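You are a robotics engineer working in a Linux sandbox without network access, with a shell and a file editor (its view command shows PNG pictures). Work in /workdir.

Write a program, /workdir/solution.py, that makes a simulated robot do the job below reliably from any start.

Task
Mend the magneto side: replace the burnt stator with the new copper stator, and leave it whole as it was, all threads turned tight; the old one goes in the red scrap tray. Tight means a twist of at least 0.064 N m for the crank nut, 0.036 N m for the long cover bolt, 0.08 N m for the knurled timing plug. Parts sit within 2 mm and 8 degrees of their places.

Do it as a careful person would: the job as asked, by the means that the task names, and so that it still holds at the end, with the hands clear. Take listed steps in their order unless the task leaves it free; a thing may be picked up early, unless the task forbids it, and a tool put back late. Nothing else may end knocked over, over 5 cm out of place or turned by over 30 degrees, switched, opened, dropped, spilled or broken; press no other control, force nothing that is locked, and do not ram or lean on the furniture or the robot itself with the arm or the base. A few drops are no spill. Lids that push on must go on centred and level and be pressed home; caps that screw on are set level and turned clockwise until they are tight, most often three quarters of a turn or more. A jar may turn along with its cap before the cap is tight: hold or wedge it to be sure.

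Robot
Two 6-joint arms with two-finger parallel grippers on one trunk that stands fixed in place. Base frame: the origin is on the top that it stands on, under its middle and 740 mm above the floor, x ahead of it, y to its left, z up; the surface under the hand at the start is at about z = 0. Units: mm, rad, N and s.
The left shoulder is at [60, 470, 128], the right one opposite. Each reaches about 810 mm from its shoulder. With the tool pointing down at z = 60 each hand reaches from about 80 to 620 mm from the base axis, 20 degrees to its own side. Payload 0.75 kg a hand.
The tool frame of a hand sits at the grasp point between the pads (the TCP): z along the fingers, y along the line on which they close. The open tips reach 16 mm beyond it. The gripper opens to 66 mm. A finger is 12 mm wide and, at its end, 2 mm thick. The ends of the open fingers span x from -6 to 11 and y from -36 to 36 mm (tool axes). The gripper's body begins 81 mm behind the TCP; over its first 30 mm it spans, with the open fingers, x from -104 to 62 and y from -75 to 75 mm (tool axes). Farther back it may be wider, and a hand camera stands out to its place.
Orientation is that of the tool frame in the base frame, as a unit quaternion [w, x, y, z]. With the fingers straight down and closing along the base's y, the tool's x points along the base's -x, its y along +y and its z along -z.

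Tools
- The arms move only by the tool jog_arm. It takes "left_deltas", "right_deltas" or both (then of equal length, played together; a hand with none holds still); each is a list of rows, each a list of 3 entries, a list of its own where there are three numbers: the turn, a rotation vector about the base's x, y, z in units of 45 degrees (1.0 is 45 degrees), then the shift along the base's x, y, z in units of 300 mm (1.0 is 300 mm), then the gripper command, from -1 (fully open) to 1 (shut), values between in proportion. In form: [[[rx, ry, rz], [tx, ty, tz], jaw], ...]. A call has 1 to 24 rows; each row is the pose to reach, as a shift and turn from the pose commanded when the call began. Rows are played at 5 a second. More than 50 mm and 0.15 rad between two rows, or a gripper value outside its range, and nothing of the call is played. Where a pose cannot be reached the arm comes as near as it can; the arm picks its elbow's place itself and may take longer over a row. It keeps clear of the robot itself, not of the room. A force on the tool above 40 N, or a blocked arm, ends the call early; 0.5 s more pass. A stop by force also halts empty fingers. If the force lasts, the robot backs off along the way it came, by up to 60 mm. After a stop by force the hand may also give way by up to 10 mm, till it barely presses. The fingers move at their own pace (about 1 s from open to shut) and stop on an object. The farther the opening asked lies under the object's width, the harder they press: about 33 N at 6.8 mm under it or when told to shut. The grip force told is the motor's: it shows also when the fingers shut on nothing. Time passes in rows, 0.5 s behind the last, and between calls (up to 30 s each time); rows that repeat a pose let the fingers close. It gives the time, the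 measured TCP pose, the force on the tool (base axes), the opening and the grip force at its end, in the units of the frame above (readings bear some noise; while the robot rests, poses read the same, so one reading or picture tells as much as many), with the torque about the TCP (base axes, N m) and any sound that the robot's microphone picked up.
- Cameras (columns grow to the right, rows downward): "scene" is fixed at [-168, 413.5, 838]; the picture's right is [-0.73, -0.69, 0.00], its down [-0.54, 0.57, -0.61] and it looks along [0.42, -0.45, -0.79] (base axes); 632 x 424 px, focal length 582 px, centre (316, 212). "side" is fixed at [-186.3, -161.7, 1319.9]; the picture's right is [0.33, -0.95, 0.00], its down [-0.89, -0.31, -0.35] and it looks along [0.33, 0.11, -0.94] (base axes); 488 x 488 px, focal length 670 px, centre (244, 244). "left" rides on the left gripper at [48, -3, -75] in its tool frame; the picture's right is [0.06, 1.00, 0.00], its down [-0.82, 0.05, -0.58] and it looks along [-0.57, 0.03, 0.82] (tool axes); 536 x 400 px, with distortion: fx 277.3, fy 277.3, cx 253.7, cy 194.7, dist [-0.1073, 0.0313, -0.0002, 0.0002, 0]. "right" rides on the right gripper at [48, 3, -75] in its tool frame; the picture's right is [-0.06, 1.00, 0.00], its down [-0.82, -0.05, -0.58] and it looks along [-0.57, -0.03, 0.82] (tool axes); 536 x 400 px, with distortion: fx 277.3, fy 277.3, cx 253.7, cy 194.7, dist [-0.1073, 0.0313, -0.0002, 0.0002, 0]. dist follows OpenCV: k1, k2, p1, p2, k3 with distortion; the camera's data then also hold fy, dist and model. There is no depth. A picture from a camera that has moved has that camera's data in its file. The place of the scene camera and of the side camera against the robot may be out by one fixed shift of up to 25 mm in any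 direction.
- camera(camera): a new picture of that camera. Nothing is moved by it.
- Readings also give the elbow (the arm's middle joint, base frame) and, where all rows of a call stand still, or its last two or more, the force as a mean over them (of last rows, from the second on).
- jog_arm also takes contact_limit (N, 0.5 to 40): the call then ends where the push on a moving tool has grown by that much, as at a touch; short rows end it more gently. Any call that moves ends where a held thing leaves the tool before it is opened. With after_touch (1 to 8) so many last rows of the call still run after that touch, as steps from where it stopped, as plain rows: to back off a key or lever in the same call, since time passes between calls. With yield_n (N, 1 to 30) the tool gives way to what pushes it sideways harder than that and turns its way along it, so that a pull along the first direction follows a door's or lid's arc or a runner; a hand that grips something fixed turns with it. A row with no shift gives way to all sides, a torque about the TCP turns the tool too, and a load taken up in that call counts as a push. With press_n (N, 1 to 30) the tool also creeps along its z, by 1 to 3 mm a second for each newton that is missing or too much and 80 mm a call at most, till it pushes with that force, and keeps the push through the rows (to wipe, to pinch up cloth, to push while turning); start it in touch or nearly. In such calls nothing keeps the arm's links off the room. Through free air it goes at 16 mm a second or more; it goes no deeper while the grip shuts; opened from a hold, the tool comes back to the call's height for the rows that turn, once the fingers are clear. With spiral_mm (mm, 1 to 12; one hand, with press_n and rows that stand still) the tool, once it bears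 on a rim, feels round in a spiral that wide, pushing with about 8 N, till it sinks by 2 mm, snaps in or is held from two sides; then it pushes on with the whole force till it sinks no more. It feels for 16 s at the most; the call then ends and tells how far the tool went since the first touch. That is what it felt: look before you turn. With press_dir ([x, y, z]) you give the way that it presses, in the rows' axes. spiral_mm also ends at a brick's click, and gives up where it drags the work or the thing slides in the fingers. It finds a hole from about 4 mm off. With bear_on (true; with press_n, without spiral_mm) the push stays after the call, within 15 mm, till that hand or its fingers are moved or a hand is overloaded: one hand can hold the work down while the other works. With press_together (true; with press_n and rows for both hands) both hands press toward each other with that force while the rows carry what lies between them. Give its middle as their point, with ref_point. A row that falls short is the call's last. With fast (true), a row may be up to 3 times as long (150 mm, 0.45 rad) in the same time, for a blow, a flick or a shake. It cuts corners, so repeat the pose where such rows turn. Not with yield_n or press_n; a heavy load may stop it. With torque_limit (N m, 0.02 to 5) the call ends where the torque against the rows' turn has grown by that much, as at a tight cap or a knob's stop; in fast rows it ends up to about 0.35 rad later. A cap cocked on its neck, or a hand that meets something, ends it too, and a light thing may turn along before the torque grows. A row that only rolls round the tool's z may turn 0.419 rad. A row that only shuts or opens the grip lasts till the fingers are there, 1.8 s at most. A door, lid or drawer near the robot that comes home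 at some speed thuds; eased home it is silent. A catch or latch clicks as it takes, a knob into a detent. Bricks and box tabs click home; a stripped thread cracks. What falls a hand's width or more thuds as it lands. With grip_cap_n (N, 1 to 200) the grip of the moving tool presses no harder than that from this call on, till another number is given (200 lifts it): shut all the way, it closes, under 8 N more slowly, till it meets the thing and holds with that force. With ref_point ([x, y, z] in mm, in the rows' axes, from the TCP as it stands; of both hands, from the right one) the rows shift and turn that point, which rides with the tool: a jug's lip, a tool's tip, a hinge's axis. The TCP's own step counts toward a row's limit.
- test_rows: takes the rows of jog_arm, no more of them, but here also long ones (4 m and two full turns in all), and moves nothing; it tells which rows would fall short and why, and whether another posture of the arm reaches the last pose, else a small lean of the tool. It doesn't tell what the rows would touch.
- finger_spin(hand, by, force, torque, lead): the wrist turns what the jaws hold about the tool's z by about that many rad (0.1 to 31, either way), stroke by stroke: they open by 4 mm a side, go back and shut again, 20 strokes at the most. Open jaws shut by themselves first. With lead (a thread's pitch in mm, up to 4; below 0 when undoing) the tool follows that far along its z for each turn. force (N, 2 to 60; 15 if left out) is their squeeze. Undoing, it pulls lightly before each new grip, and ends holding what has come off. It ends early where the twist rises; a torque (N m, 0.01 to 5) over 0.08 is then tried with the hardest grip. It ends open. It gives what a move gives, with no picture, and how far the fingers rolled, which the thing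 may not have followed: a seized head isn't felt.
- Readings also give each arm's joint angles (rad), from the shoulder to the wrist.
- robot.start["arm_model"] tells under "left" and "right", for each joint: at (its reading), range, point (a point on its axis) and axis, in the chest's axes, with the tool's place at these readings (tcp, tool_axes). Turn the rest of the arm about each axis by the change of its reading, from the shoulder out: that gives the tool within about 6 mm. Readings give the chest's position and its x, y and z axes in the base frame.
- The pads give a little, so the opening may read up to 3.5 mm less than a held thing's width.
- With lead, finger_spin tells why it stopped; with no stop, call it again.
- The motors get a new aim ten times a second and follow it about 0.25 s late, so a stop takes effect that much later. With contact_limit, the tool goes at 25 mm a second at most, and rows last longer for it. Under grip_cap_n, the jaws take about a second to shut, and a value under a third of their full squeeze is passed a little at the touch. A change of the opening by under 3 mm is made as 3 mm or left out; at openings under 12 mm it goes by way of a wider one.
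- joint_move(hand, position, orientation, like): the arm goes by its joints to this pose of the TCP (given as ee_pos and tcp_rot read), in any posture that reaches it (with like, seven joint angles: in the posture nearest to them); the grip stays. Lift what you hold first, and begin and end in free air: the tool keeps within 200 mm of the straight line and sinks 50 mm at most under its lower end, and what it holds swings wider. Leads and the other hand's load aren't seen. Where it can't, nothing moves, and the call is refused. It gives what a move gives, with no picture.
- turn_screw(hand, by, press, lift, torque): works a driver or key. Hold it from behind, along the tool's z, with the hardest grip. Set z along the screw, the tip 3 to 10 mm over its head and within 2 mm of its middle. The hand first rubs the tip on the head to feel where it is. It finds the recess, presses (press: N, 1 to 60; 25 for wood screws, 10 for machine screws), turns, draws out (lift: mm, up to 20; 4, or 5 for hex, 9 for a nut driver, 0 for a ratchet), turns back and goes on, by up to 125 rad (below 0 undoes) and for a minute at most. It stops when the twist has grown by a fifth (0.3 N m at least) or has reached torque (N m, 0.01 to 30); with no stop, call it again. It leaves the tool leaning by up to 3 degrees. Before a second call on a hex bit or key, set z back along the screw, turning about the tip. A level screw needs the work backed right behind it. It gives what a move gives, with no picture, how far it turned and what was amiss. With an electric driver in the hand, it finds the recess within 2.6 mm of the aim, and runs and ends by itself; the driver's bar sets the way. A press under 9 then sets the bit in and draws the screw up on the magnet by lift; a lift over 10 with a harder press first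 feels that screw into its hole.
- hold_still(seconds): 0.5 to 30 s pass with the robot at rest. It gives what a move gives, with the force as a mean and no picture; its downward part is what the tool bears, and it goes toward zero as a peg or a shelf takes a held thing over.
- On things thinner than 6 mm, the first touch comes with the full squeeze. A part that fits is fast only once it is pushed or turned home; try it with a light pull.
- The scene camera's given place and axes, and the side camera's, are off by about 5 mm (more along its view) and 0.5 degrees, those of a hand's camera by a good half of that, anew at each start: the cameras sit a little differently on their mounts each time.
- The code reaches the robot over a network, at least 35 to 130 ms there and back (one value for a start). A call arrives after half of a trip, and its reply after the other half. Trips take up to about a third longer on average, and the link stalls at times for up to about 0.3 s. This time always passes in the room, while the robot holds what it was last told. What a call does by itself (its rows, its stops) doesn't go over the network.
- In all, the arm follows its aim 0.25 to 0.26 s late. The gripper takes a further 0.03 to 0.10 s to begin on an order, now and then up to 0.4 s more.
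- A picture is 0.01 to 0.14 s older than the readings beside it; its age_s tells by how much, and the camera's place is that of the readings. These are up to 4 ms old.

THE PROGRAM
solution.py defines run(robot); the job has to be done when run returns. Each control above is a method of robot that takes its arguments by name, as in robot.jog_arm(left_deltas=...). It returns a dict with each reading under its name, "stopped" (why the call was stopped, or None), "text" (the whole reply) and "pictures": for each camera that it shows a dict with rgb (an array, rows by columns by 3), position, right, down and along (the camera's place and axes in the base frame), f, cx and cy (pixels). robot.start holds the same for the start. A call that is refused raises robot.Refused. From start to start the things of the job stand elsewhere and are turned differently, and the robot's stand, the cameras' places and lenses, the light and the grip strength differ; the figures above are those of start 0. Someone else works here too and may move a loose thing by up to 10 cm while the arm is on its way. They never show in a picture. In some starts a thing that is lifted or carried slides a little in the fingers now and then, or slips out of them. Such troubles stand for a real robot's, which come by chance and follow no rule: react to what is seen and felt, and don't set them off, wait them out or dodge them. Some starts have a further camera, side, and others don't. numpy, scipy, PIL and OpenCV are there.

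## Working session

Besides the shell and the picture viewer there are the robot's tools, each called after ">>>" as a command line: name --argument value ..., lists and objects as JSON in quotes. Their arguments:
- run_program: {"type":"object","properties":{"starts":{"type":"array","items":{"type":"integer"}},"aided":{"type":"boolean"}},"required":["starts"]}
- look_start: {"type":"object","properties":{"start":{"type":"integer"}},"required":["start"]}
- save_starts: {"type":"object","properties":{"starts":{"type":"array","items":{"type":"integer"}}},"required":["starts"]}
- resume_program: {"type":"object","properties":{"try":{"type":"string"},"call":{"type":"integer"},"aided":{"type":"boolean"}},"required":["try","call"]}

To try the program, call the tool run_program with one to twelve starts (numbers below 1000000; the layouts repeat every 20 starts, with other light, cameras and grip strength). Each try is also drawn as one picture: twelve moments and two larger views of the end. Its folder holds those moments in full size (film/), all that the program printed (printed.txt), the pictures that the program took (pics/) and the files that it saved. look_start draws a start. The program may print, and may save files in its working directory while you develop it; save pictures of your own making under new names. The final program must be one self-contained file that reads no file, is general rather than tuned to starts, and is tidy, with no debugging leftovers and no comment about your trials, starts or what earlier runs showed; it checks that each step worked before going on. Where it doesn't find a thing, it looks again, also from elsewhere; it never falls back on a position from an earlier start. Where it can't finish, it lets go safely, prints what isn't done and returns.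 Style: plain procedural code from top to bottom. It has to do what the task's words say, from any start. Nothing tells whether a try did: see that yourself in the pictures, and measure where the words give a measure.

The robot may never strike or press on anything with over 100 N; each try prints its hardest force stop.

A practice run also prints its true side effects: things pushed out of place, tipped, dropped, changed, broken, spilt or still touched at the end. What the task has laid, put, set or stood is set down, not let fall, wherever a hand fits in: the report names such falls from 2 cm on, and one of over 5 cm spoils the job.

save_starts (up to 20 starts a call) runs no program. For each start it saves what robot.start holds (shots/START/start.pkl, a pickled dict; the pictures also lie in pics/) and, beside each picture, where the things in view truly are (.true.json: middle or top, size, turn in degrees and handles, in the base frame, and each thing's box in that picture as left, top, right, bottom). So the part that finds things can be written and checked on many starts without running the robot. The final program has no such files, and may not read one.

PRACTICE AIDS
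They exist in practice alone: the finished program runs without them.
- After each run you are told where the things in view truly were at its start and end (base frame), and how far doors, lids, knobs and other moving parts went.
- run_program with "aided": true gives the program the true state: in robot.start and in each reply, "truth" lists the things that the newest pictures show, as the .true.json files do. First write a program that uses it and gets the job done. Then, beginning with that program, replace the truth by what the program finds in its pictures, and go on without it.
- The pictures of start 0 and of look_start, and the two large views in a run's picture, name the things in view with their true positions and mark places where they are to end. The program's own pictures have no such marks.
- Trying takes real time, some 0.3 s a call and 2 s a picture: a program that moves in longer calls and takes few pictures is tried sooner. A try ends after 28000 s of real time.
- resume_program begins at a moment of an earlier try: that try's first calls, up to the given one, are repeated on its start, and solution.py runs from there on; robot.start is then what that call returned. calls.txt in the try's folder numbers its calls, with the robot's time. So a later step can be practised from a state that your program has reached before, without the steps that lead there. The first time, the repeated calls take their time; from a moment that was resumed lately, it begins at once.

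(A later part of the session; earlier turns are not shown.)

```bash
cd /workdir; cat runs/003_start8/printed.txt
```

```text
clock: 2.0
left_ee_pos: [306.6, 176.1, 287.8]
left_tcp_rot: [-0.005, 0.001, 1.0, 0.006]
left_force: [3.1, -1.8, 1.6]
left_moment: [-0.03, 0.07, -0.05]
left_grip_width: 66.1
left_grip_force: 0.1
left_joint angles: [0.873, 0.12, 0.0, 1.22, 0.0, 1.819, 0.869]
left_elbow: [120.9, 397.1, 419.0]
right_ee_pos: [250.6, -298.0, 286.6]
right_tcp_rot: [-0.008, 0.0, 1.0, -0.006]
right_force: [5.9, 5.9, 7.6]
right_moment: [-0.14, 0.3, -0.01]
right_grip_width: 66.1
right_grip_force: 0.1
right_joint angles: [0.733, -0.309, 0.0, 1.696, 0.002, 1.773, 0.733]
right_elbow: [34.0, -493.0, 432.2]
chest position: [-0.2, -0.0, 127.8]
chest axes: [[1.0, 0.0, 0.0], [0.0, 1.0, 0.0], [0.0, 0.0, 1.0]]
clock: 3.2
left_ee_pos: [199.4, 60.6, 212.9]
left_tcp_rot: [0.0, 0.003, 1.0, 0.004]
left_force: [0.8, -2.4, 5.1]
left_moment: [0.3, 0.09, -0.01]
left_grip_width: 66.1
left_grip_force: 0.1
left_joint angles: [1.244, 0.26, 0.0, 1.278, -0.002, 1.613, 1.237]
left_elbow: [103.0, 343.1, 403.1]
right_ee_pos: [250.5, -298.0, 286.1]
right_tcp_rot: [-0.008, 0.0, 1.0, -0.006]
right_force: [6.2, 6.2, 6.4]
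right_moment: [-0.15, 0.29, -0.01]
right_grip_width: 66.1
right_grip_force: 0.1
right_joint angles: [0.733, -0.309, 0.0, 1.7, 0.002, 1.772, 0.733]
right_elbow: [34.0, -493.0, 432.2]
chest position: [-0.2, -0.0, 127.8]
chest axes: [[1.0, 0.0, 0.0], [0.0, 1.0, 0.0], [0.0, 0.0, 1.0]]
0 1 [ 5.  4.  2. -3.  2.  3.] [0.4, -2.9, 5.8] [0.31, 0.12, -0.01]
0 2 [ 9.  6.  4. -1. -0.  3.] [0.9, -1.5, 5.1] [0.33, -0.01, -0.01]
0 3 [16.  6.  6. -1. -3.  3.] [1.8, -3.6, 6.2] [0.33, -0.01, -0.02]
0 4 [21.  6.  6.  1. -3.  3.] [1.5, -4.8, 5.5] [0.32, -0.01, -0.02]
0 5 [30.  6.  6. -3. -2.  3.] [-1.3, 5.5, -2.1] [-0.31, 0.01, 0.01]
0 6 [33.  6.  8. -1. -2.  2.] [1.6, -5.2, 4.9] [0.29, 0.01, -0.03]
0 7 [40.  6.  8. -1. -3.  2.] [1.2, -1.5, 2.2] [0.0, -0.11, -0.02]
0 6 [40.  8.  8. -1. -3.  0.] [0.5, -5.9, 4.9] [0.17, -0.06, 0.02]
0 5 [35.  8.  8.  1. -3.  0.] [0.4, -1.4, 1.8] [0.02, -0.1, 0.02]
0 4 [28.  8.  8.  1. -2.  0.] [-0.9, 2.3, -0.6] [-0.31, -0.16, -0.02]
0 3 [21.  8.  8.  1. -2. -2.] [-1.9, 2.5, -0.4] [-0.27, -0.18, -0.03]
0 2 [16.  8.  8.  2. -2. -4.] [1.0, -1.4, 2.8] [0.04, -0.07, 0.02]
0 1 [ 9.  8.  9.  2. -2. -4.] [-0.1, -1.0, 1.3] [0.03, -0.11, 0.02]
0 0 [ 5.  8.  9.  2. -5. -4.] [1.8, -8.4, 5.9] [0.24, 0.21, 0.01]
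0 -1 [-5.  8.  9.  2. -5. -4.] [-0.2, -1.1, 0.7] [-0.23, -0.16, 0.02]
0 -2 [-7.  8.  9. -1. -3.  2.] [-2.2, 3.4, -1.2] [-0.28, -0.19, -0.04]
0 -3 [-14.   8.   9.   1.  -3.   0.] [-2.9, 7.0, -3.7] [-0.26, -0.19, 0.04]
0 -4 [-21.   8.   9.   1.  -2.   0.] [-1.6, 3.8, -1.1] [-0.23, -0.17, -0.01]
0 -5 [-25.   8.   9.   1.  -5.   0.] [2.5, -8.2, 6.4] [0.29, 0.15, -0.03]
0 -6 [-31.   8.   9.   1.  -5.  -4.] [0.0, -1.5, 0.9] [-0.04, 0.07, -0.01]
0 -7 [-38.   9.   9.   2.  -2.  -4.] [0.6, -4.1, 3.4] [0.29, 0.15, -0.04]
0 -5 [-35.   8.  11.   2.  -2.  -4.] [1.1, -1.4, 0.6] [0.16, 0.1, 0.02]
0 -3 [-23.   8.  11.   2.  -3.  -4.] [0.4, -1.8, 2.5] [0.18, 0.13, 0.0]
0 -1 [-11.   8.  13.   2.  -7.   0.] [3.9, -7.8, 4.5] [0.2, 0.14, 0.01]
0 0 [-5.  8. 13.  2. -2.  2.] [-1.3, 5.0, -1.0] [0.05, 0.1, 0.04]
1 1 [-2. 16.  8.  1.  4.  2.] [-3.5, 10.5, -6.0] [-0.29, 0.03, 0.02]
1 2 [-2. 20.  8.  1.  4.  2.] [-2.4, 7.5, -1.6] [0.27, 0.18, 0.01]
1 3 [-2. 22.  8.  1. -5.  2.] [0.6, -0.3, 3.6] [0.27, 0.21, 0.0]
1 4 [-2. 30.  8.  1. -2.  2.] [-3.2, 7.1, -2.2] [-0.1, -0.06, -0.02]
1 5 [-2. 35.  8. -1. -3.  2.] [-2.1, 7.4, -1.2] [-0.28, 0.01, -0.04]
1 6 [-2. 44.  8. -1.  4.  2.] [-3.4, 11.0, -3.9] [-0.26, -0.12, -0.01]
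1 7 [-2. 44.  8. -1. -2.  2.] [-0.7, 1.3, 4.1] [0.29, 0.07, 0.0]
1 6 [-2. 46.  8. -1. -0.  2.] [-1.3, 5.7, -1.5] [-0.3, -0.11, -0.04]
1 5 [-2. 46.  8. -1. -0.  2.] [-0.7, 6.1, -3.4] [-0.22, -0.02, -0.02]
1 4 [-2. 46.  8. -1. -0.  2.] [2.7, -6.8, 0.6] [0.06, -0.05, -0.05]
1 3 [-2. 44.  6. -1.  4.  2.] [-1.2, 2.6, -5.4] [-0.26, -0.12, -0.02]
1 2 [-2. 42.  6.  1.  4.  2.] [3.1, -8.6, -0.5] [0.18, -0.01, 0.01]
1 1 [-2. 37.  6.  1.  4.  2.] [2.9, -8.4, -2.5] [-0.22, -0.2, 0.0]
1 0 [-2. 32.  6.  2.  4.  2.] [2.7, -7.2, -1.9] [-0.11, -0.12, -0.01]
1 -1 [-2. 18.  6.  2. -2.  2.] [6.0, -18.2, 5.2] [0.27, 0.11, 0.01]
1 -2 [-2. 18.  6.  2. -2.  2.] [3.9, -10.2, -0.3] [-0.29, -0.02, -0.03]
1 -3 [-2. 11.  8.  1. -2.  2.] [2.9, -10.0, -1.8] [-0.28, 0.01, 0.04]
1 -4 [-2.  6.  8. -1. -0.  2.] [4.1, -10.3, 0.2] [-0.09, 0.07, 0.01]
1 -5 [-2. -3.  8.  2.  2.  0.] [2.2, -8.7, -0.4] [0.04, -0.07, -0.02]
1 -6 [-2. -5.  6.  1.  2.  0.] [1.3, -5.5, -4.2] [-0.33, 0.0, -0.04]
1 -7 [-2. -8.  6.  2.  2.  0.] [2.0, -6.9, -2.2] [-0.14, -0.14, -0.01]
1 -5 [ -2. -10.   6.   2.   2.   0.] [3.1, -11.1, 3.8] [0.25, 0.02, -0.02]
1 -3 [ -2. -10.   6.   2.  -0.   0.] [0.6, 0.2, 1.0] [-0.04, 0.07, -0.04]
1 -1 [-0. -5.  8.  1. -0.  0.] [-0.1, 0.6, 3.8] [0.27, 0.21, -0.02]
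1 0 [-0.  6.  8. -1.  2.  0.] [-3.2, 8.2, -3.7] [-0.24, -0.14, 0.02]
2 1 [-0.  6. 15. -1. -5.  0.] [1.1, -6.9, 4.5] [0.25, 0.07, -0.05]
2 2 [-0.  8. 16.  1. -0.  0.] [1.7, -1.5, 2.8] [-0.14, -0.1, -0.03]
2 3 [-0.  8. 22.  1. -0.  0.] [0.4, -1.0, 3.4] [-0.06, -0.03, 0.0]
2 4 [-0.  8. 32.  1. -0.  0.] [0.8, -4.6, 5.2] [0.15, 0.05, -0.02]
2 5 [-0.  8. 39.  1. -2.  0.] [0.9, -0.3, 3.2] [-0.21, -0.08, -0.01]
2 6 [-0.  8. 48.  1. -2.  0.] [1.6, -3.8, 5.3] [0.12, 0.01, -0.01]
2 7 [-0.  8. 56.  1. -2.  0.] [1.2, -5.6, 3.8] [-0.05, 0.02, 0.04]
2 6 [-0.  8. 56.  1. -3.  0.] [2.4, -5.3, 3.7] [0.26, 0.17, -0.01]
2 5 [-0.  8. 56.  1. -2.  0.] [-3.1, 10.3, -5.6] [-0.28, -0.05, -0.01]
2 4 [-0.  9. 51.  1. -2.  0.] [-1.6, 6.2, -2.2] [0.28, 0.06, -0.01]
2 3 [-0.  9. 37.  1. -0.  0.] [-4.0, 12.3, -6.2] [-0.26, -0.15, 0.01]
2 2 [-0.  9. 35.  1. -0.  0.] [-2.8, 7.0, -4.8] [0.19, -0.03, -0.04]
2 1 [-0.  9. 30. -1. -2.  2.] [0.0, 3.4, -2.2] [0.23, 0.18, 0.02]
2 0 [-0.  9. 16. -1.  2.  2.] [-2.5, 8.7, -4.1] [0.07, -0.01, -0.01]
2 -1 [-0.  9.  2. -1.  5.  2.] [-3.4, 11.6, -7.4] [-0.28, -0.17, -0.01]
2 -2 [-0.  9. -1. -1.  5.  2.] [-3.4, 11.9, -6.2] [0.18, 0.02, -0.02]
2 -3 [ -0.   9. -13.  -1.   5.   2.] [-2.8, 7.2, -3.1] [0.14, -0.01, 0.01]
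2 -4 [ -0.   9. -17.  -1.   4.   2.] [-3.9, 10.2, -4.7] [0.37, 0.04, 0.0]
2 -5 [ -0.   9. -29.  -1.   4.   2.] [-2.2, 6.0, -2.5] [0.21, 0.04, 0.03]
2 -6 [ -0.   9. -34.  -1.   4.   2.] [-4.2, 10.2, -6.3] [0.1, 0.01, 0.02]
2 -7 [ -0.   9. -41.   1.   4.   2.] [-4.2, 11.3, -6.1] [-0.03, -0.1, 0.0]
2 -5 [ -0.   9. -41.   1.   4.   2.] [0.4, -0.1, 1.2] [-0.07, -0.13, -0.02]
2 -3 [ -0.   9. -22.   1.  -0.   2.] [3.8, -8.3, 5.7] [0.3, 0.1, 0.01]
2 -1 [-0.  9. -5.  1. -0.  2.] [2.3, -6.6, 5.0] [0.32, 0.05, -0.02]
2 0 [-0.  9. -1. -1. -2.  2.] [2.4, -4.5, 4.8] [-0.05, 0.11, -0.02]
3 1 [-0.  9.  4. 16. -2.  2.] [1.5, -2.3, 1.6] [0.04, -0.07, 0.0]
3 2 [-0.  9.  4. 36. -0.  3.] [-1.0, 2.7, -2.4] [-0.22, -0.15, -0.02]
3 3 [-0.  9.  4. 57. -0.  0.] [-0.7, 1.2, -0.1] [-0.13, -0.15, 0.04]
3 4 [-0.  9.  4. 76. -0.  0.] [-0.4, -0.1, -0.9] [-0.27, -0.19, -0.01]
3 5 [-0.  9.  4. 95. -0.  0.] [0.0, 0.1, 0.9] [-0.01, -0.11, 0.0]
3 6 [ -0.  11.   4. 114.  -0.   0.] [-0.4, 1.9, 0.1] [-0.22, -0.19, 0.01]
3 7 [ -0.  11.   4. 133.  -0.   2.] [-0.5, 1.7, -1.1] [-0.19, -0.18, 0.02]
3 6 [ -0.  11.   4. 119.  -0.   2.] [-0.9, 1.6, -0.5] [-0.14, 0.01, -0.03]
3 5 [ -0.  11.   6. 100.  -0.   2.] [1.4, -4.4, 3.8] [0.14, 0.16, -0.04]
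3 4 [-0. 11.  6. 79. -0.  2.] [-0.9, 3.2, -1.2] [-0.16, 0.03, 0.03]
3 3 [-0. 11.  6. 60. -0.  2.] [-0.6, 0.9, 0.1] [0.02, 0.13, 0.0]
3 2 [-0. 11.  6. 41. -0.  2.] [-1.5, 3.4, -0.4] [-0.1, 0.07, -0.02]
3 1 [-0. 11.  6. 22. -0.  2.] [1.6, -4.8, 3.8] [0.23, 0.17, -0.01]
3 0 [-0. 11.  6.  2. -0.  2.] [1.0, -3.0, 2.0] [-0.06, 0.1, -0.03]
3 -1 [ -0.  11.   6. -17.  -0.   2.] [-0.1, 2.0, -0.1] [-0.15, 0.08, 0.02]
3 -2 [ -0.  11.   6. -34.  -0.   2.] [0.6, -1.2, 0.9] [-0.06, 0.07, 0.02]
3 -3 [ -0.  11.   6. -53.  -0.   0.] [0.5, -1.2, 1.4] [-0.03, 0.08, 0.02]
3 -4 [ -0.  11.   6. -78.  -0.   0.] [-2.8, 6.6, -3.0] [-0.33, -0.01, 0.01]
3 -5 [ -0.  11.   6. -95.  -0.   0.] [-0.1, -1.9, 1.1] [0.03, 0.1, 0.01]
3 -6 [  -0.   11.    6. -114.   -0.    0.] [-0.4, 0.6, 1.3] [0.0, 0.08, 0.03]
3 -7 [  -0.   11.    6. -134.   -0.    0.] [1.2, -3.0, 2.3] [-0.01, 0.09, -0.02]
3 -5 [  -0.   11.    6. -102.    2.    0.] [0.0, 0.4, -0.1] [0.05, -0.09, 0.02]
3 -3 [ -0.  11.   6. -62.   2.   0.] [-0.9, -1.6, 1.6] [0.31, -0.02, -0.01]
3 -1 [ -0.  11.   6. -22.   4.   0.] [-2.7, 5.9, -3.2] [-0.13, -0.16, -0.02]
3 0 [-0. 11.  6.  1.  4.  0.] [-1.1, 1.6, 0.0] [0.26, -0.02, 0.03]
4 1 [-0. 11.  6.  1. 19.  0.] [-1.6, 3.7, -2.2] [-0.29, -0.12, 0.01]
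4 2 [-0. 11.  6.  1. 37.  0.] [-0.6, 1.0, -2.3] [-0.28, -0.11, -0.03]
4 3 [-0. 11.  6.  1. 61.  0.] [-1.9, 6.8, -3.4] [-0.3, -0.13, 0.01]
4 4 [-0. 11.  6.  1. 75.  0.] [-0.6, -1.2, 0.9] [-0.31, -0.11, 0.01]
4 5 [-0. 11.  6.  1. 93.  0.] [0.7, -2.0, 0.7] [-0.27, -0.12, -0.01]
4 6 [ -0.  11.   6.   2. 119.   0.] [-0.1, 1.9, -0.8] [-0.31, -0.01, -0.04]
4 7 [ -0.  11.   6.   2. 133.   0.] [1.7, -6.5, 2.7] [-0.25, -0.1, -0.01]
4 6 [ -0.  11.   6.   2. 122.   0.] [-0.1, 0.9, 1.2] [0.3, 0.03, 0.01]
4 5 [ -0.  11.   6.   1. 105.   0.] [0.2, -0.2, 1.6] [0.23, 0.17, -0.05]
4 4 [-0. 11.  6. -1. 86.  0.] [1.1, 0.1, 1.8] [0.27, 0.22, 0.0]
4 3 [-0. 11.  6.  1. 63.  0.] [0.2, -1.6, 1.1] [0.21, -0.04, 0.01]
4 2 [-0. 11.  6.  1. 47.  0.] [-0.4, 3.4, -1.1] [0.25, 0.22, -0.02]
4 1 [-0. 11.  6.  2. 25.  0.] [0.6, -1.0, 1.1] [0.31, 0.04, 0.0]
4 0 [-0. 11.  6.  1.  7.  0.] [-0.6, 1.3, 1.7] [0.24, 0.18, 0.0]
4 -1 [ -0.  11.   6.  -1. -19.   0.] [2.2, -4.3, 2.5] [0.26, 0.2, 0.01]
4 -2 [ -0.  11.   8.  -1. -40.   0.] [0.1, -5.2, 4.0] [0.3, 0.05, 0.03]
4 -3 [ -0.  11.   8.  -1. -56.   0.] [1.2, -2.5, 1.8] [0.23, 0.19, -0.04]
4 -4 [ -0.  11.   8.  -3. -77.   0.] [1.5, -4.4, 2.7] [0.31, 0.03, -0.01]
4 -5 [ -0.  11.   8.  -1. -98.   0.] [0.7, -2.2, 1.0] [0.32, 0.02, -0.02]
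4 -6 [  -0.   11.    8.   -1. -113.    0.] [-1.5, 1.7, 0.7] [0.27, 0.17, -0.02]
4 -7 [  -0.   11.    8.    1. -131.    0.] [-2.1, 4.9, -0.9] [0.33, 0.01, -0.01]
4 -5 [  -0.   11.    6.    1. -101.    0.] [-1.6, 5.1, -4.1] [-0.33, -0.01, 0.01]
4 -3 [ -0.  11.   6.   1. -63.   0.] [-0.3, 0.8, -1.1] [-0.27, -0.19, 0.04]
4 -1 [ -0.  11.   6.   2. -26.   0.] [2.0, -6.9, 1.3] [-0.25, -0.11, 0.0]
4 0 [-0. 11.  8.  1. -0.  0.] [-1.1, 1.8, -1.1] [-0.33, -0.1, -0.03]
5 1 [-0. 11.  8.  1. -0. 16.] [1.1, -1.9, 0.6] [-0.07, 0.05, 0.0]
5 2 [-0. 11.  8.  1. -0. 38.] [0.6, -3.2, 0.7] [-0.05, 0.11, -0.02]
5 3 [-0. 11.  8.  1. -0. 52.] [1.4, -2.9, 0.7] [-0.08, 0.03, -0.01]
5 4 [-0. 11.  8.  1. -0. 73.] [-0.8, 3.4, -1.7] [-0.19, 0.03, -0.04]
5 5 [-0. 11.  8.  1. -0. 99.] [1.0, -2.0, 0.6] [-0.06, 0.07, 0.0]
5 6 [ -0.  11.   8.   1.  -0. 113.] [1.1, -2.2, 0.3] [-0.06, 0.01, -0.04]
5 7 [ -0.  11.   8.   1.  -0. 140.] [-1.4, 8.0, -4.4] [-0.27, -0.05, -0.01]
5 6 [ -0.  11.   8.   1.  -0. 126.] [0.3, -2.4, 0.7] [-0.1, 0.01, 0.01]
5 5 [ -0.  11.   8.   1.  -0. 101.] [1.4, -2.3, 0.2] [-0.11, 0.03, 0.03]
5 4 [-0. 11.  8.  1. -0. 82.] [-1.5, 3.3, -2.6] [-0.15, 0.02, 0.0]
5 3 [-0. 11.  8.  1. -0. 63.] [-0.1, -1.1, 0.4] [0.12, 0.12, 0.04]
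5 2 [-0. 11.  8.  1. -0. 40.] [1.2, -5.8, 4.1] [0.22, 0.18, 0.0]
5 1 [-0. 11.  8.  1. -0. 23.] [1.5, -6.6, 3.2] [0.23, 0.15, 0.03]
5 0 [-0. 11.  8.  1. -0.  2.] [1.6, -5.9, 2.6] [0.27, 0.17, 0.03]
5 -1 [ -0.  11.   9.   1.  -0. -18.] [1.9, -6.9, 3.5] [0.18, 0.19, 0.03]
5 -2 [ -0.  11.   9.   1.  -0. -33.] [-1.0, 3.5, -0.7] [0.02, 0.12, -0.03]
5 -3 [ -0.  11.   9.   1.  -0. -58.] [-1.0, -0.3, 1.9] [0.08, 0.11, 0.01]
5 -4 [ -0.  11.   9.   1.  -0. -77.] [-3.6, 6.7, -4.5] [-0.28, 0.0, 0.01]
5 -5 [ -0.  11.   8.   1.  -0. -94.] [1.3, -2.6, 2.1] [0.11, 0.11, 0.09]
5 -6 [  -0.   11.    8.    1.   -0. -119.] [-0.6, 3.9, -2.1] [-0.18, 0.04, 0.01]
5 -7 [  -0.   11.    8.    1.   -0. -140.] [-1.1, 3.4, -2.3] [-0.18, 0.02, 0.02]
5 -5 [  -0.   11.    8.    1.   -0. -107.] [-1.7, 7.5, -3.8] [-0.28, 0.03, -0.05]
5 -3 [ -0.  11.   8.  -1.  -0. -61.] [-2.8, 7.9, -4.3] [-0.28, -0.03, 0.0]
5 -1 [ -0.  11.   8.  -1.  -0. -28.] [-1.6, 6.7, -4.2] [-0.26, -0.03, -0.01]
5 0 [-0. 11.  6. -1. -0. -2.] [-2.5, 6.7, -4.0] [-0.28, -0.04, -0.02]
hold [-0. 13.  4. -1.  2. -2.] [-2.0, 5.5, -2.5] [-0.2, -0.03, -0.03]
[200, 60, 215] 0 [-0. 13.  4. -1.  2. -2.] [1.24 0.27 1.28 0.   1.61 1.24] [-2.1, 5.7, -2.7] [-0.18, -0.03, 0.01]
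[245, 60, 200] 0 [ 0. -2. 26. -1.  2.  4.] [1.15 0.31 1.26 0.   1.59 1.15] [-5.2, 12.4, -3.8] [0.25, 0.18, 0.04]
[245, 60, 200] 30 [ 0.  9. 12.  1.  5. -4.] [1.15 0.33 1.25 0.   1.59 1.67] [-7.0, 14.2, -5.4] [-0.1, -0.15, 0.02]
[245, 60, 200] 60 [ 0. 10. 10.  1. -0. -8.] [1.15 0.33 1.25 0.   1.59 2.19] [-1.4, 1.0, -0.7] [-0.1, -0.07, -0.04]
[245, 60, 200] 90 [ 0. 10. 10.  2.  0. -5.] [1.15 0.33 1.25 0.   1.59 2.71] [-5.3, 10.9, -5.3] [-0.29, -0.15, -0.01]
[245, 60, 200] 120 [   0.   10.   10.    2.    0. -185.] [1.15 0.33 1.25 0.   1.59 3.06] [-2.3, 3.4, -1.1] [0.02, -0.02, -0.03]
[245, 60, 200] 60 [   0.   10.    8.    1.   -0. -174.] [1.15 0.33 1.25 0.   1.59 2.02] [-0.7, 0.8, 0.9] [0.05, 0.08, 0.04]
[245, 60, 200] -30 [   0.   12.    4.    2.    5. -177.] [1.15 0.33 1.24 0.   1.59 0.45] [-1.9, 4.7, -1.7] [-0.05, 0.04, 0.01]
[245, 60, 200] -60 [   0.   11.    4.    2.    4. -178.] [ 1.15  0.33  1.24  0.    1.59 -0.08] [-2.9, 5.6, -0.8] [-0.04, 0.02, 0.02]
[245, 60, 200] -90 [   0.   13.    2.    2.    4. -175.] [ 1.15  0.33  1.24  0.    1.59 -0.6 ] [-1.8, 1.6, -0.5] [0.05, 0.09, 0.01]
[245, 60, 200] -120 [  -2.   13.    2.    3.    5. -181.] [ 1.15  0.33  1.24  0.    1.59 -1.13] [-1.0, 2.1, 0.0] [0.03, 0.09, 0.02]
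[245, 60, 200] -150 [  -2.   13.    4.    1.    2. -176.] [ 1.15  0.33  1.24  0.    1.59 -1.65] [1.6, -1.9, 1.7] [0.12, 0.11, 0.0]
[245, 60, 200] -180 [  -2.   14.    3.    1.    3. -176.] [ 1.15  0.33  1.24  0.    1.59 -2.17] [0.7, -1.5, 1.3] [0.14, 0.05, -0.01]
[245, 120, 260] -90 [   2.   30.   -1.   -3.    6. -185.] [ 1.09  0.16  1.29 -0.    1.72 -0.67] [2.3, -5.2, -0.8] [-0.15, -0.01, -0.03]
[245, 180, 230] -90 [   2.   27.   -9.   -3.    8. -173.] [ 1.   -0.02  1.62 -0.    1.58 -0.74] [6.6, -10.8, 4.5] [0.18, 0.16, 0.02]
[245, 180, 180] -90 [   2.    9.  -11.   -3.   12. -176.] [ 1.   -0.03  1.77 -0.    1.42 -0.74] [3.1, -4.4, 4.8] [0.19, 0.13, 0.03]
[200, 160, 180] -50 [  -3.   19.    0.   -0.    4. -186.] [ 1.14 -0.03  1.79  0.    1.41  0.09] [3.2, -7.6, -0.2] [-0.17, -0.07, 0.0]
[160, 100, 200] -20 [  -8.   -1.   22.   -1.   -3. -186.] [1.3  0.08 1.58 0.   1.49 0.77] [-2.8, 11.0, -6.4] [-0.22, -0.17, -0.01]
[170, 20, 200] 0 [  -8.    9.   10.    1.    6. -183.] [1.32 0.38 1.17 0.   1.62 1.15] [-4.0, 14.5, -7.2] [-0.27, -0.11, 0.0]
[200, 0, 200] -40 [   5.    6.   11.   -3.    1. -168.] [ 1.29  0.49  0.98 -0.    1.69  0.41] [-5.8, 17.9, -7.6] [-0.31, 0.02, 0.01]
[230, 0, 200] -90 [   3.    8.   14.   -3.    2. -174.] [ 1.23  0.54  0.91 -0.    1.72 -0.52] [-6.3, 18.0, -6.9] [-0.23, 0.0, 0.04]
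[300, 60, 200] -130 [  -1.   33.    0.   -2.   -1. -171.] [ 1.04  0.45  1.08 -0.    1.64 -1.4 ] [12.0, -18.2, 5.3] [0.28, 0.1, 0.04]
[300, 150, 200] -110 [  -5.   30.  -11.   -1.   10. -187.] [ 0.92  0.17  1.48 -0.    1.52 -1.18] [8.8, -12.0, 3.4] [0.27, 0.09, -0.04]
[245, 60, 165] -90 [   1.   -1.   22.   -3.    3. -182.] [ 1.15  0.32  1.37 -0.    1.48 -0.61] [-4.8, 11.2, -3.0] [0.32, 0.09, -0.04]
[245, 60, 165] 0 [   0.    9.    9.   -3.    3. -184.] [ 1.15  0.33  1.36 -0.    1.48  0.96] [-5.7, 12.8, -4.8] [-0.01, -0.14, -0.03]
[242, 140, 165] -45 [   1.   28.  -10.   -3.   12. -172.] [ 1.07  0.11  1.68 -0.    1.39  0.11] [6.5, -12.5, 1.5] [0.2, 0.25, 0.02]
[177, 18, 165] -45 [  -1.    5.   21.   -3.   -3. -184.] [ 1.32  0.39  1.27 -0.    1.5   0.35] [-3.3, 15.2, -5.2] [-0.17, -0.13, -0.03]
[316, 23, 165] -45 [  -3.   11.   13.   -3.   -1. -175.] [ 1.05  0.6   0.93 -0.    1.64  0.09] [-9.0, 17.2, -6.5] [-0.26, -0.07, 0.0]
[250, 200, 220] 0 [   1.   28.   -4.   -1.   -4. -179.] [ 0.96 -0.07  1.71  0.    1.52  0.78] [6.8, -10.5, 2.9] [-0.19, -0.26, -0.04]
[280, 260, 160] 0 [   2.   25.  -10.   -1.   13. -173.] [ 0.76 -0.13  1.96  0.    1.33  0.59] [7.7, -8.8, 2.0] [0.2, 0.14, 0.02]
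[140, 180, 170] -90 [  -6.    4.   13.   -3.   -0. -179.] [ 1.29 -0.17  1.97 -0.    1.36 -0.45] [-1.5, 8.2, -4.1] [-0.25, -0.19, -0.02]
[110, 170, 100] -110 [  -8.    6.   -7.   -1.    9. -178.] [ 1.4  -0.07  2.1  -0.    1.12 -0.69] [0.9, -0.5, 5.5] [0.26, 0.1, 0.06]
[250, -250, 200] 0 [-5. -7. 12. -3.  5. -7.] [ 0.85 -0.23  1.92 -0.    1.46  0.85] [1.2, 0.7, 4.3] [-0.23, 0.09, 0.01]
[240, -260, 130] 0 [ 0. -5.  6. -3.  6. -1.] [ 0.86 -0.22  2.14 -0.    1.22  0.86] [1.2, 0.5, 4.4] [-0.23, 0.08, 0.05]
[290, -300, 110] 60 [1. 3. 7. 0. 4. 6.] [ 0.64 -0.15  2.16  0.    1.15 -0.41] [-3.2, -1.7, 1.3] [-0.13, 0.11, 0.01]
[200, -300, 150] 60 [ -8.  19.   4.  -2. -11.  -9.] [ 0.87 -0.41  2.26 -0.    1.3  -0.17] [5.0, 5.8, 1.7] [0.18, -0.27, 0.06]
[159, -247, 100] 0 [-1.  1. -1.  1.  3. -1.] [ 1.15 -0.28  2.31  0.    1.11  1.15] [0.0, 1.7, 5.2] [-0.26, 0.23, -0.02]
[159, -247, 60] 0 [ 1.  2. -3. -1.  4.  1.] [ 1.15 -0.2   2.38  0.    0.96  1.15] [0.5, -0.5, 4.1] [-0.19, 0.16, -0.02]
[159, -247, 60] 90 [1. 8. 2. 0. 1. 6.] [ 1.15 -0.19  2.39  0.    0.95 -0.41] [-1.2, -0.8, 1.0] [0.04, 0.08, -0.09]
[159, -247, 120] 120 [ 4. 10. 18.  1. -8.  5.] [ 1.16 -0.3   2.28  0.    1.18 -0.94] [1.0, 0.9, -5.7] [0.26, -0.15, 0.01]
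[200, -180, 200] 90 [ 5.  0. 20. -2. -7. -4.] [ 1.13 -0.12  1.82 -0.    1.45 -0.45] [-3.3, -7.0, -4.6] [0.32, 0.0, 0.0]
[240, -100, 200] 90 [ 6.  1. 21. -2. -5.  1.] [ 1.12  0.18  1.46 -0.    1.52 -0.45] [-4.3, -9.8, -3.4] [0.3, -0.06, 0.01]
[245, -30, 200] 90 [  3.  -1.  28.  -3. -10.   1.] [ 1.18  0.43  1.09 -0.    1.64 -0.4 ] [-5.2, -13.5, -5.9] [0.27, 0.0, 0.04]
[190, -50, 200] 60 [ 1. 26.  7. -0.  2. -8.] [1.27 0.3  1.3  0.   1.57 0.21] [5.0, 16.1, 3.5] [-0.34, 0.06, 0.04]
[300, -50, 200] 120 [ 2.  2. 17. -1. -3.  8.] [ 1.05  0.46  1.04 -0.    1.66 -1.03] [-8.5, -13.5, -5.6] [0.2, 0.09, 0.0]
```

```bash
cd /workdir; cat > dev/mont.py <<'EOF'
import sys, cv2, numpy as np
out, cols, sc = sys.argv[1], int(sys.argv[2]), float(sys.argv[3])
fs = sys.argv[4:]
ims = []
for f in fs:
    im = cv2.imread(f); im = cv2.resize(im, None, fx=sc, fy=sc, interpolation=cv2.INTER_CUBIC if sc > 1 else cv2.INTER_AREA)
    cv2.putText(im, f.split('/')[-1][:-4], (4, 16), 0, 0.55, (0, 255, 255), 2); ims.append(im)
H = max(i.shape[0] for i in ims); W = max(i.shape[1] for i in ims)
ims = [np.pad(i, ((0, H - i.shape[0]), (0, W - i.shape[1]), (0, 0))) for i in ims]
while len(ims) % cols: ims.append(np.zeros_like(ims[0]))
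cv2.imwrite(out, np.vstack([np.hstack(ims[i:i + cols]) for i in range(0, len(ims), cols)]))
EOF
cd runs/003_start8; python3 ../../dev/mont.py /tmp/m0.png 4 0.9 b00[0-9].png b01[0-5].png;  python3 ../../dev/mont.py /tmp/m1.png 4 0.9 b01[6-9].png b02*.png b03*.png; python3 ../../dev/mont.py /tmp/m2.png 4 0.9 c*.png
```

```text
(no output)
```

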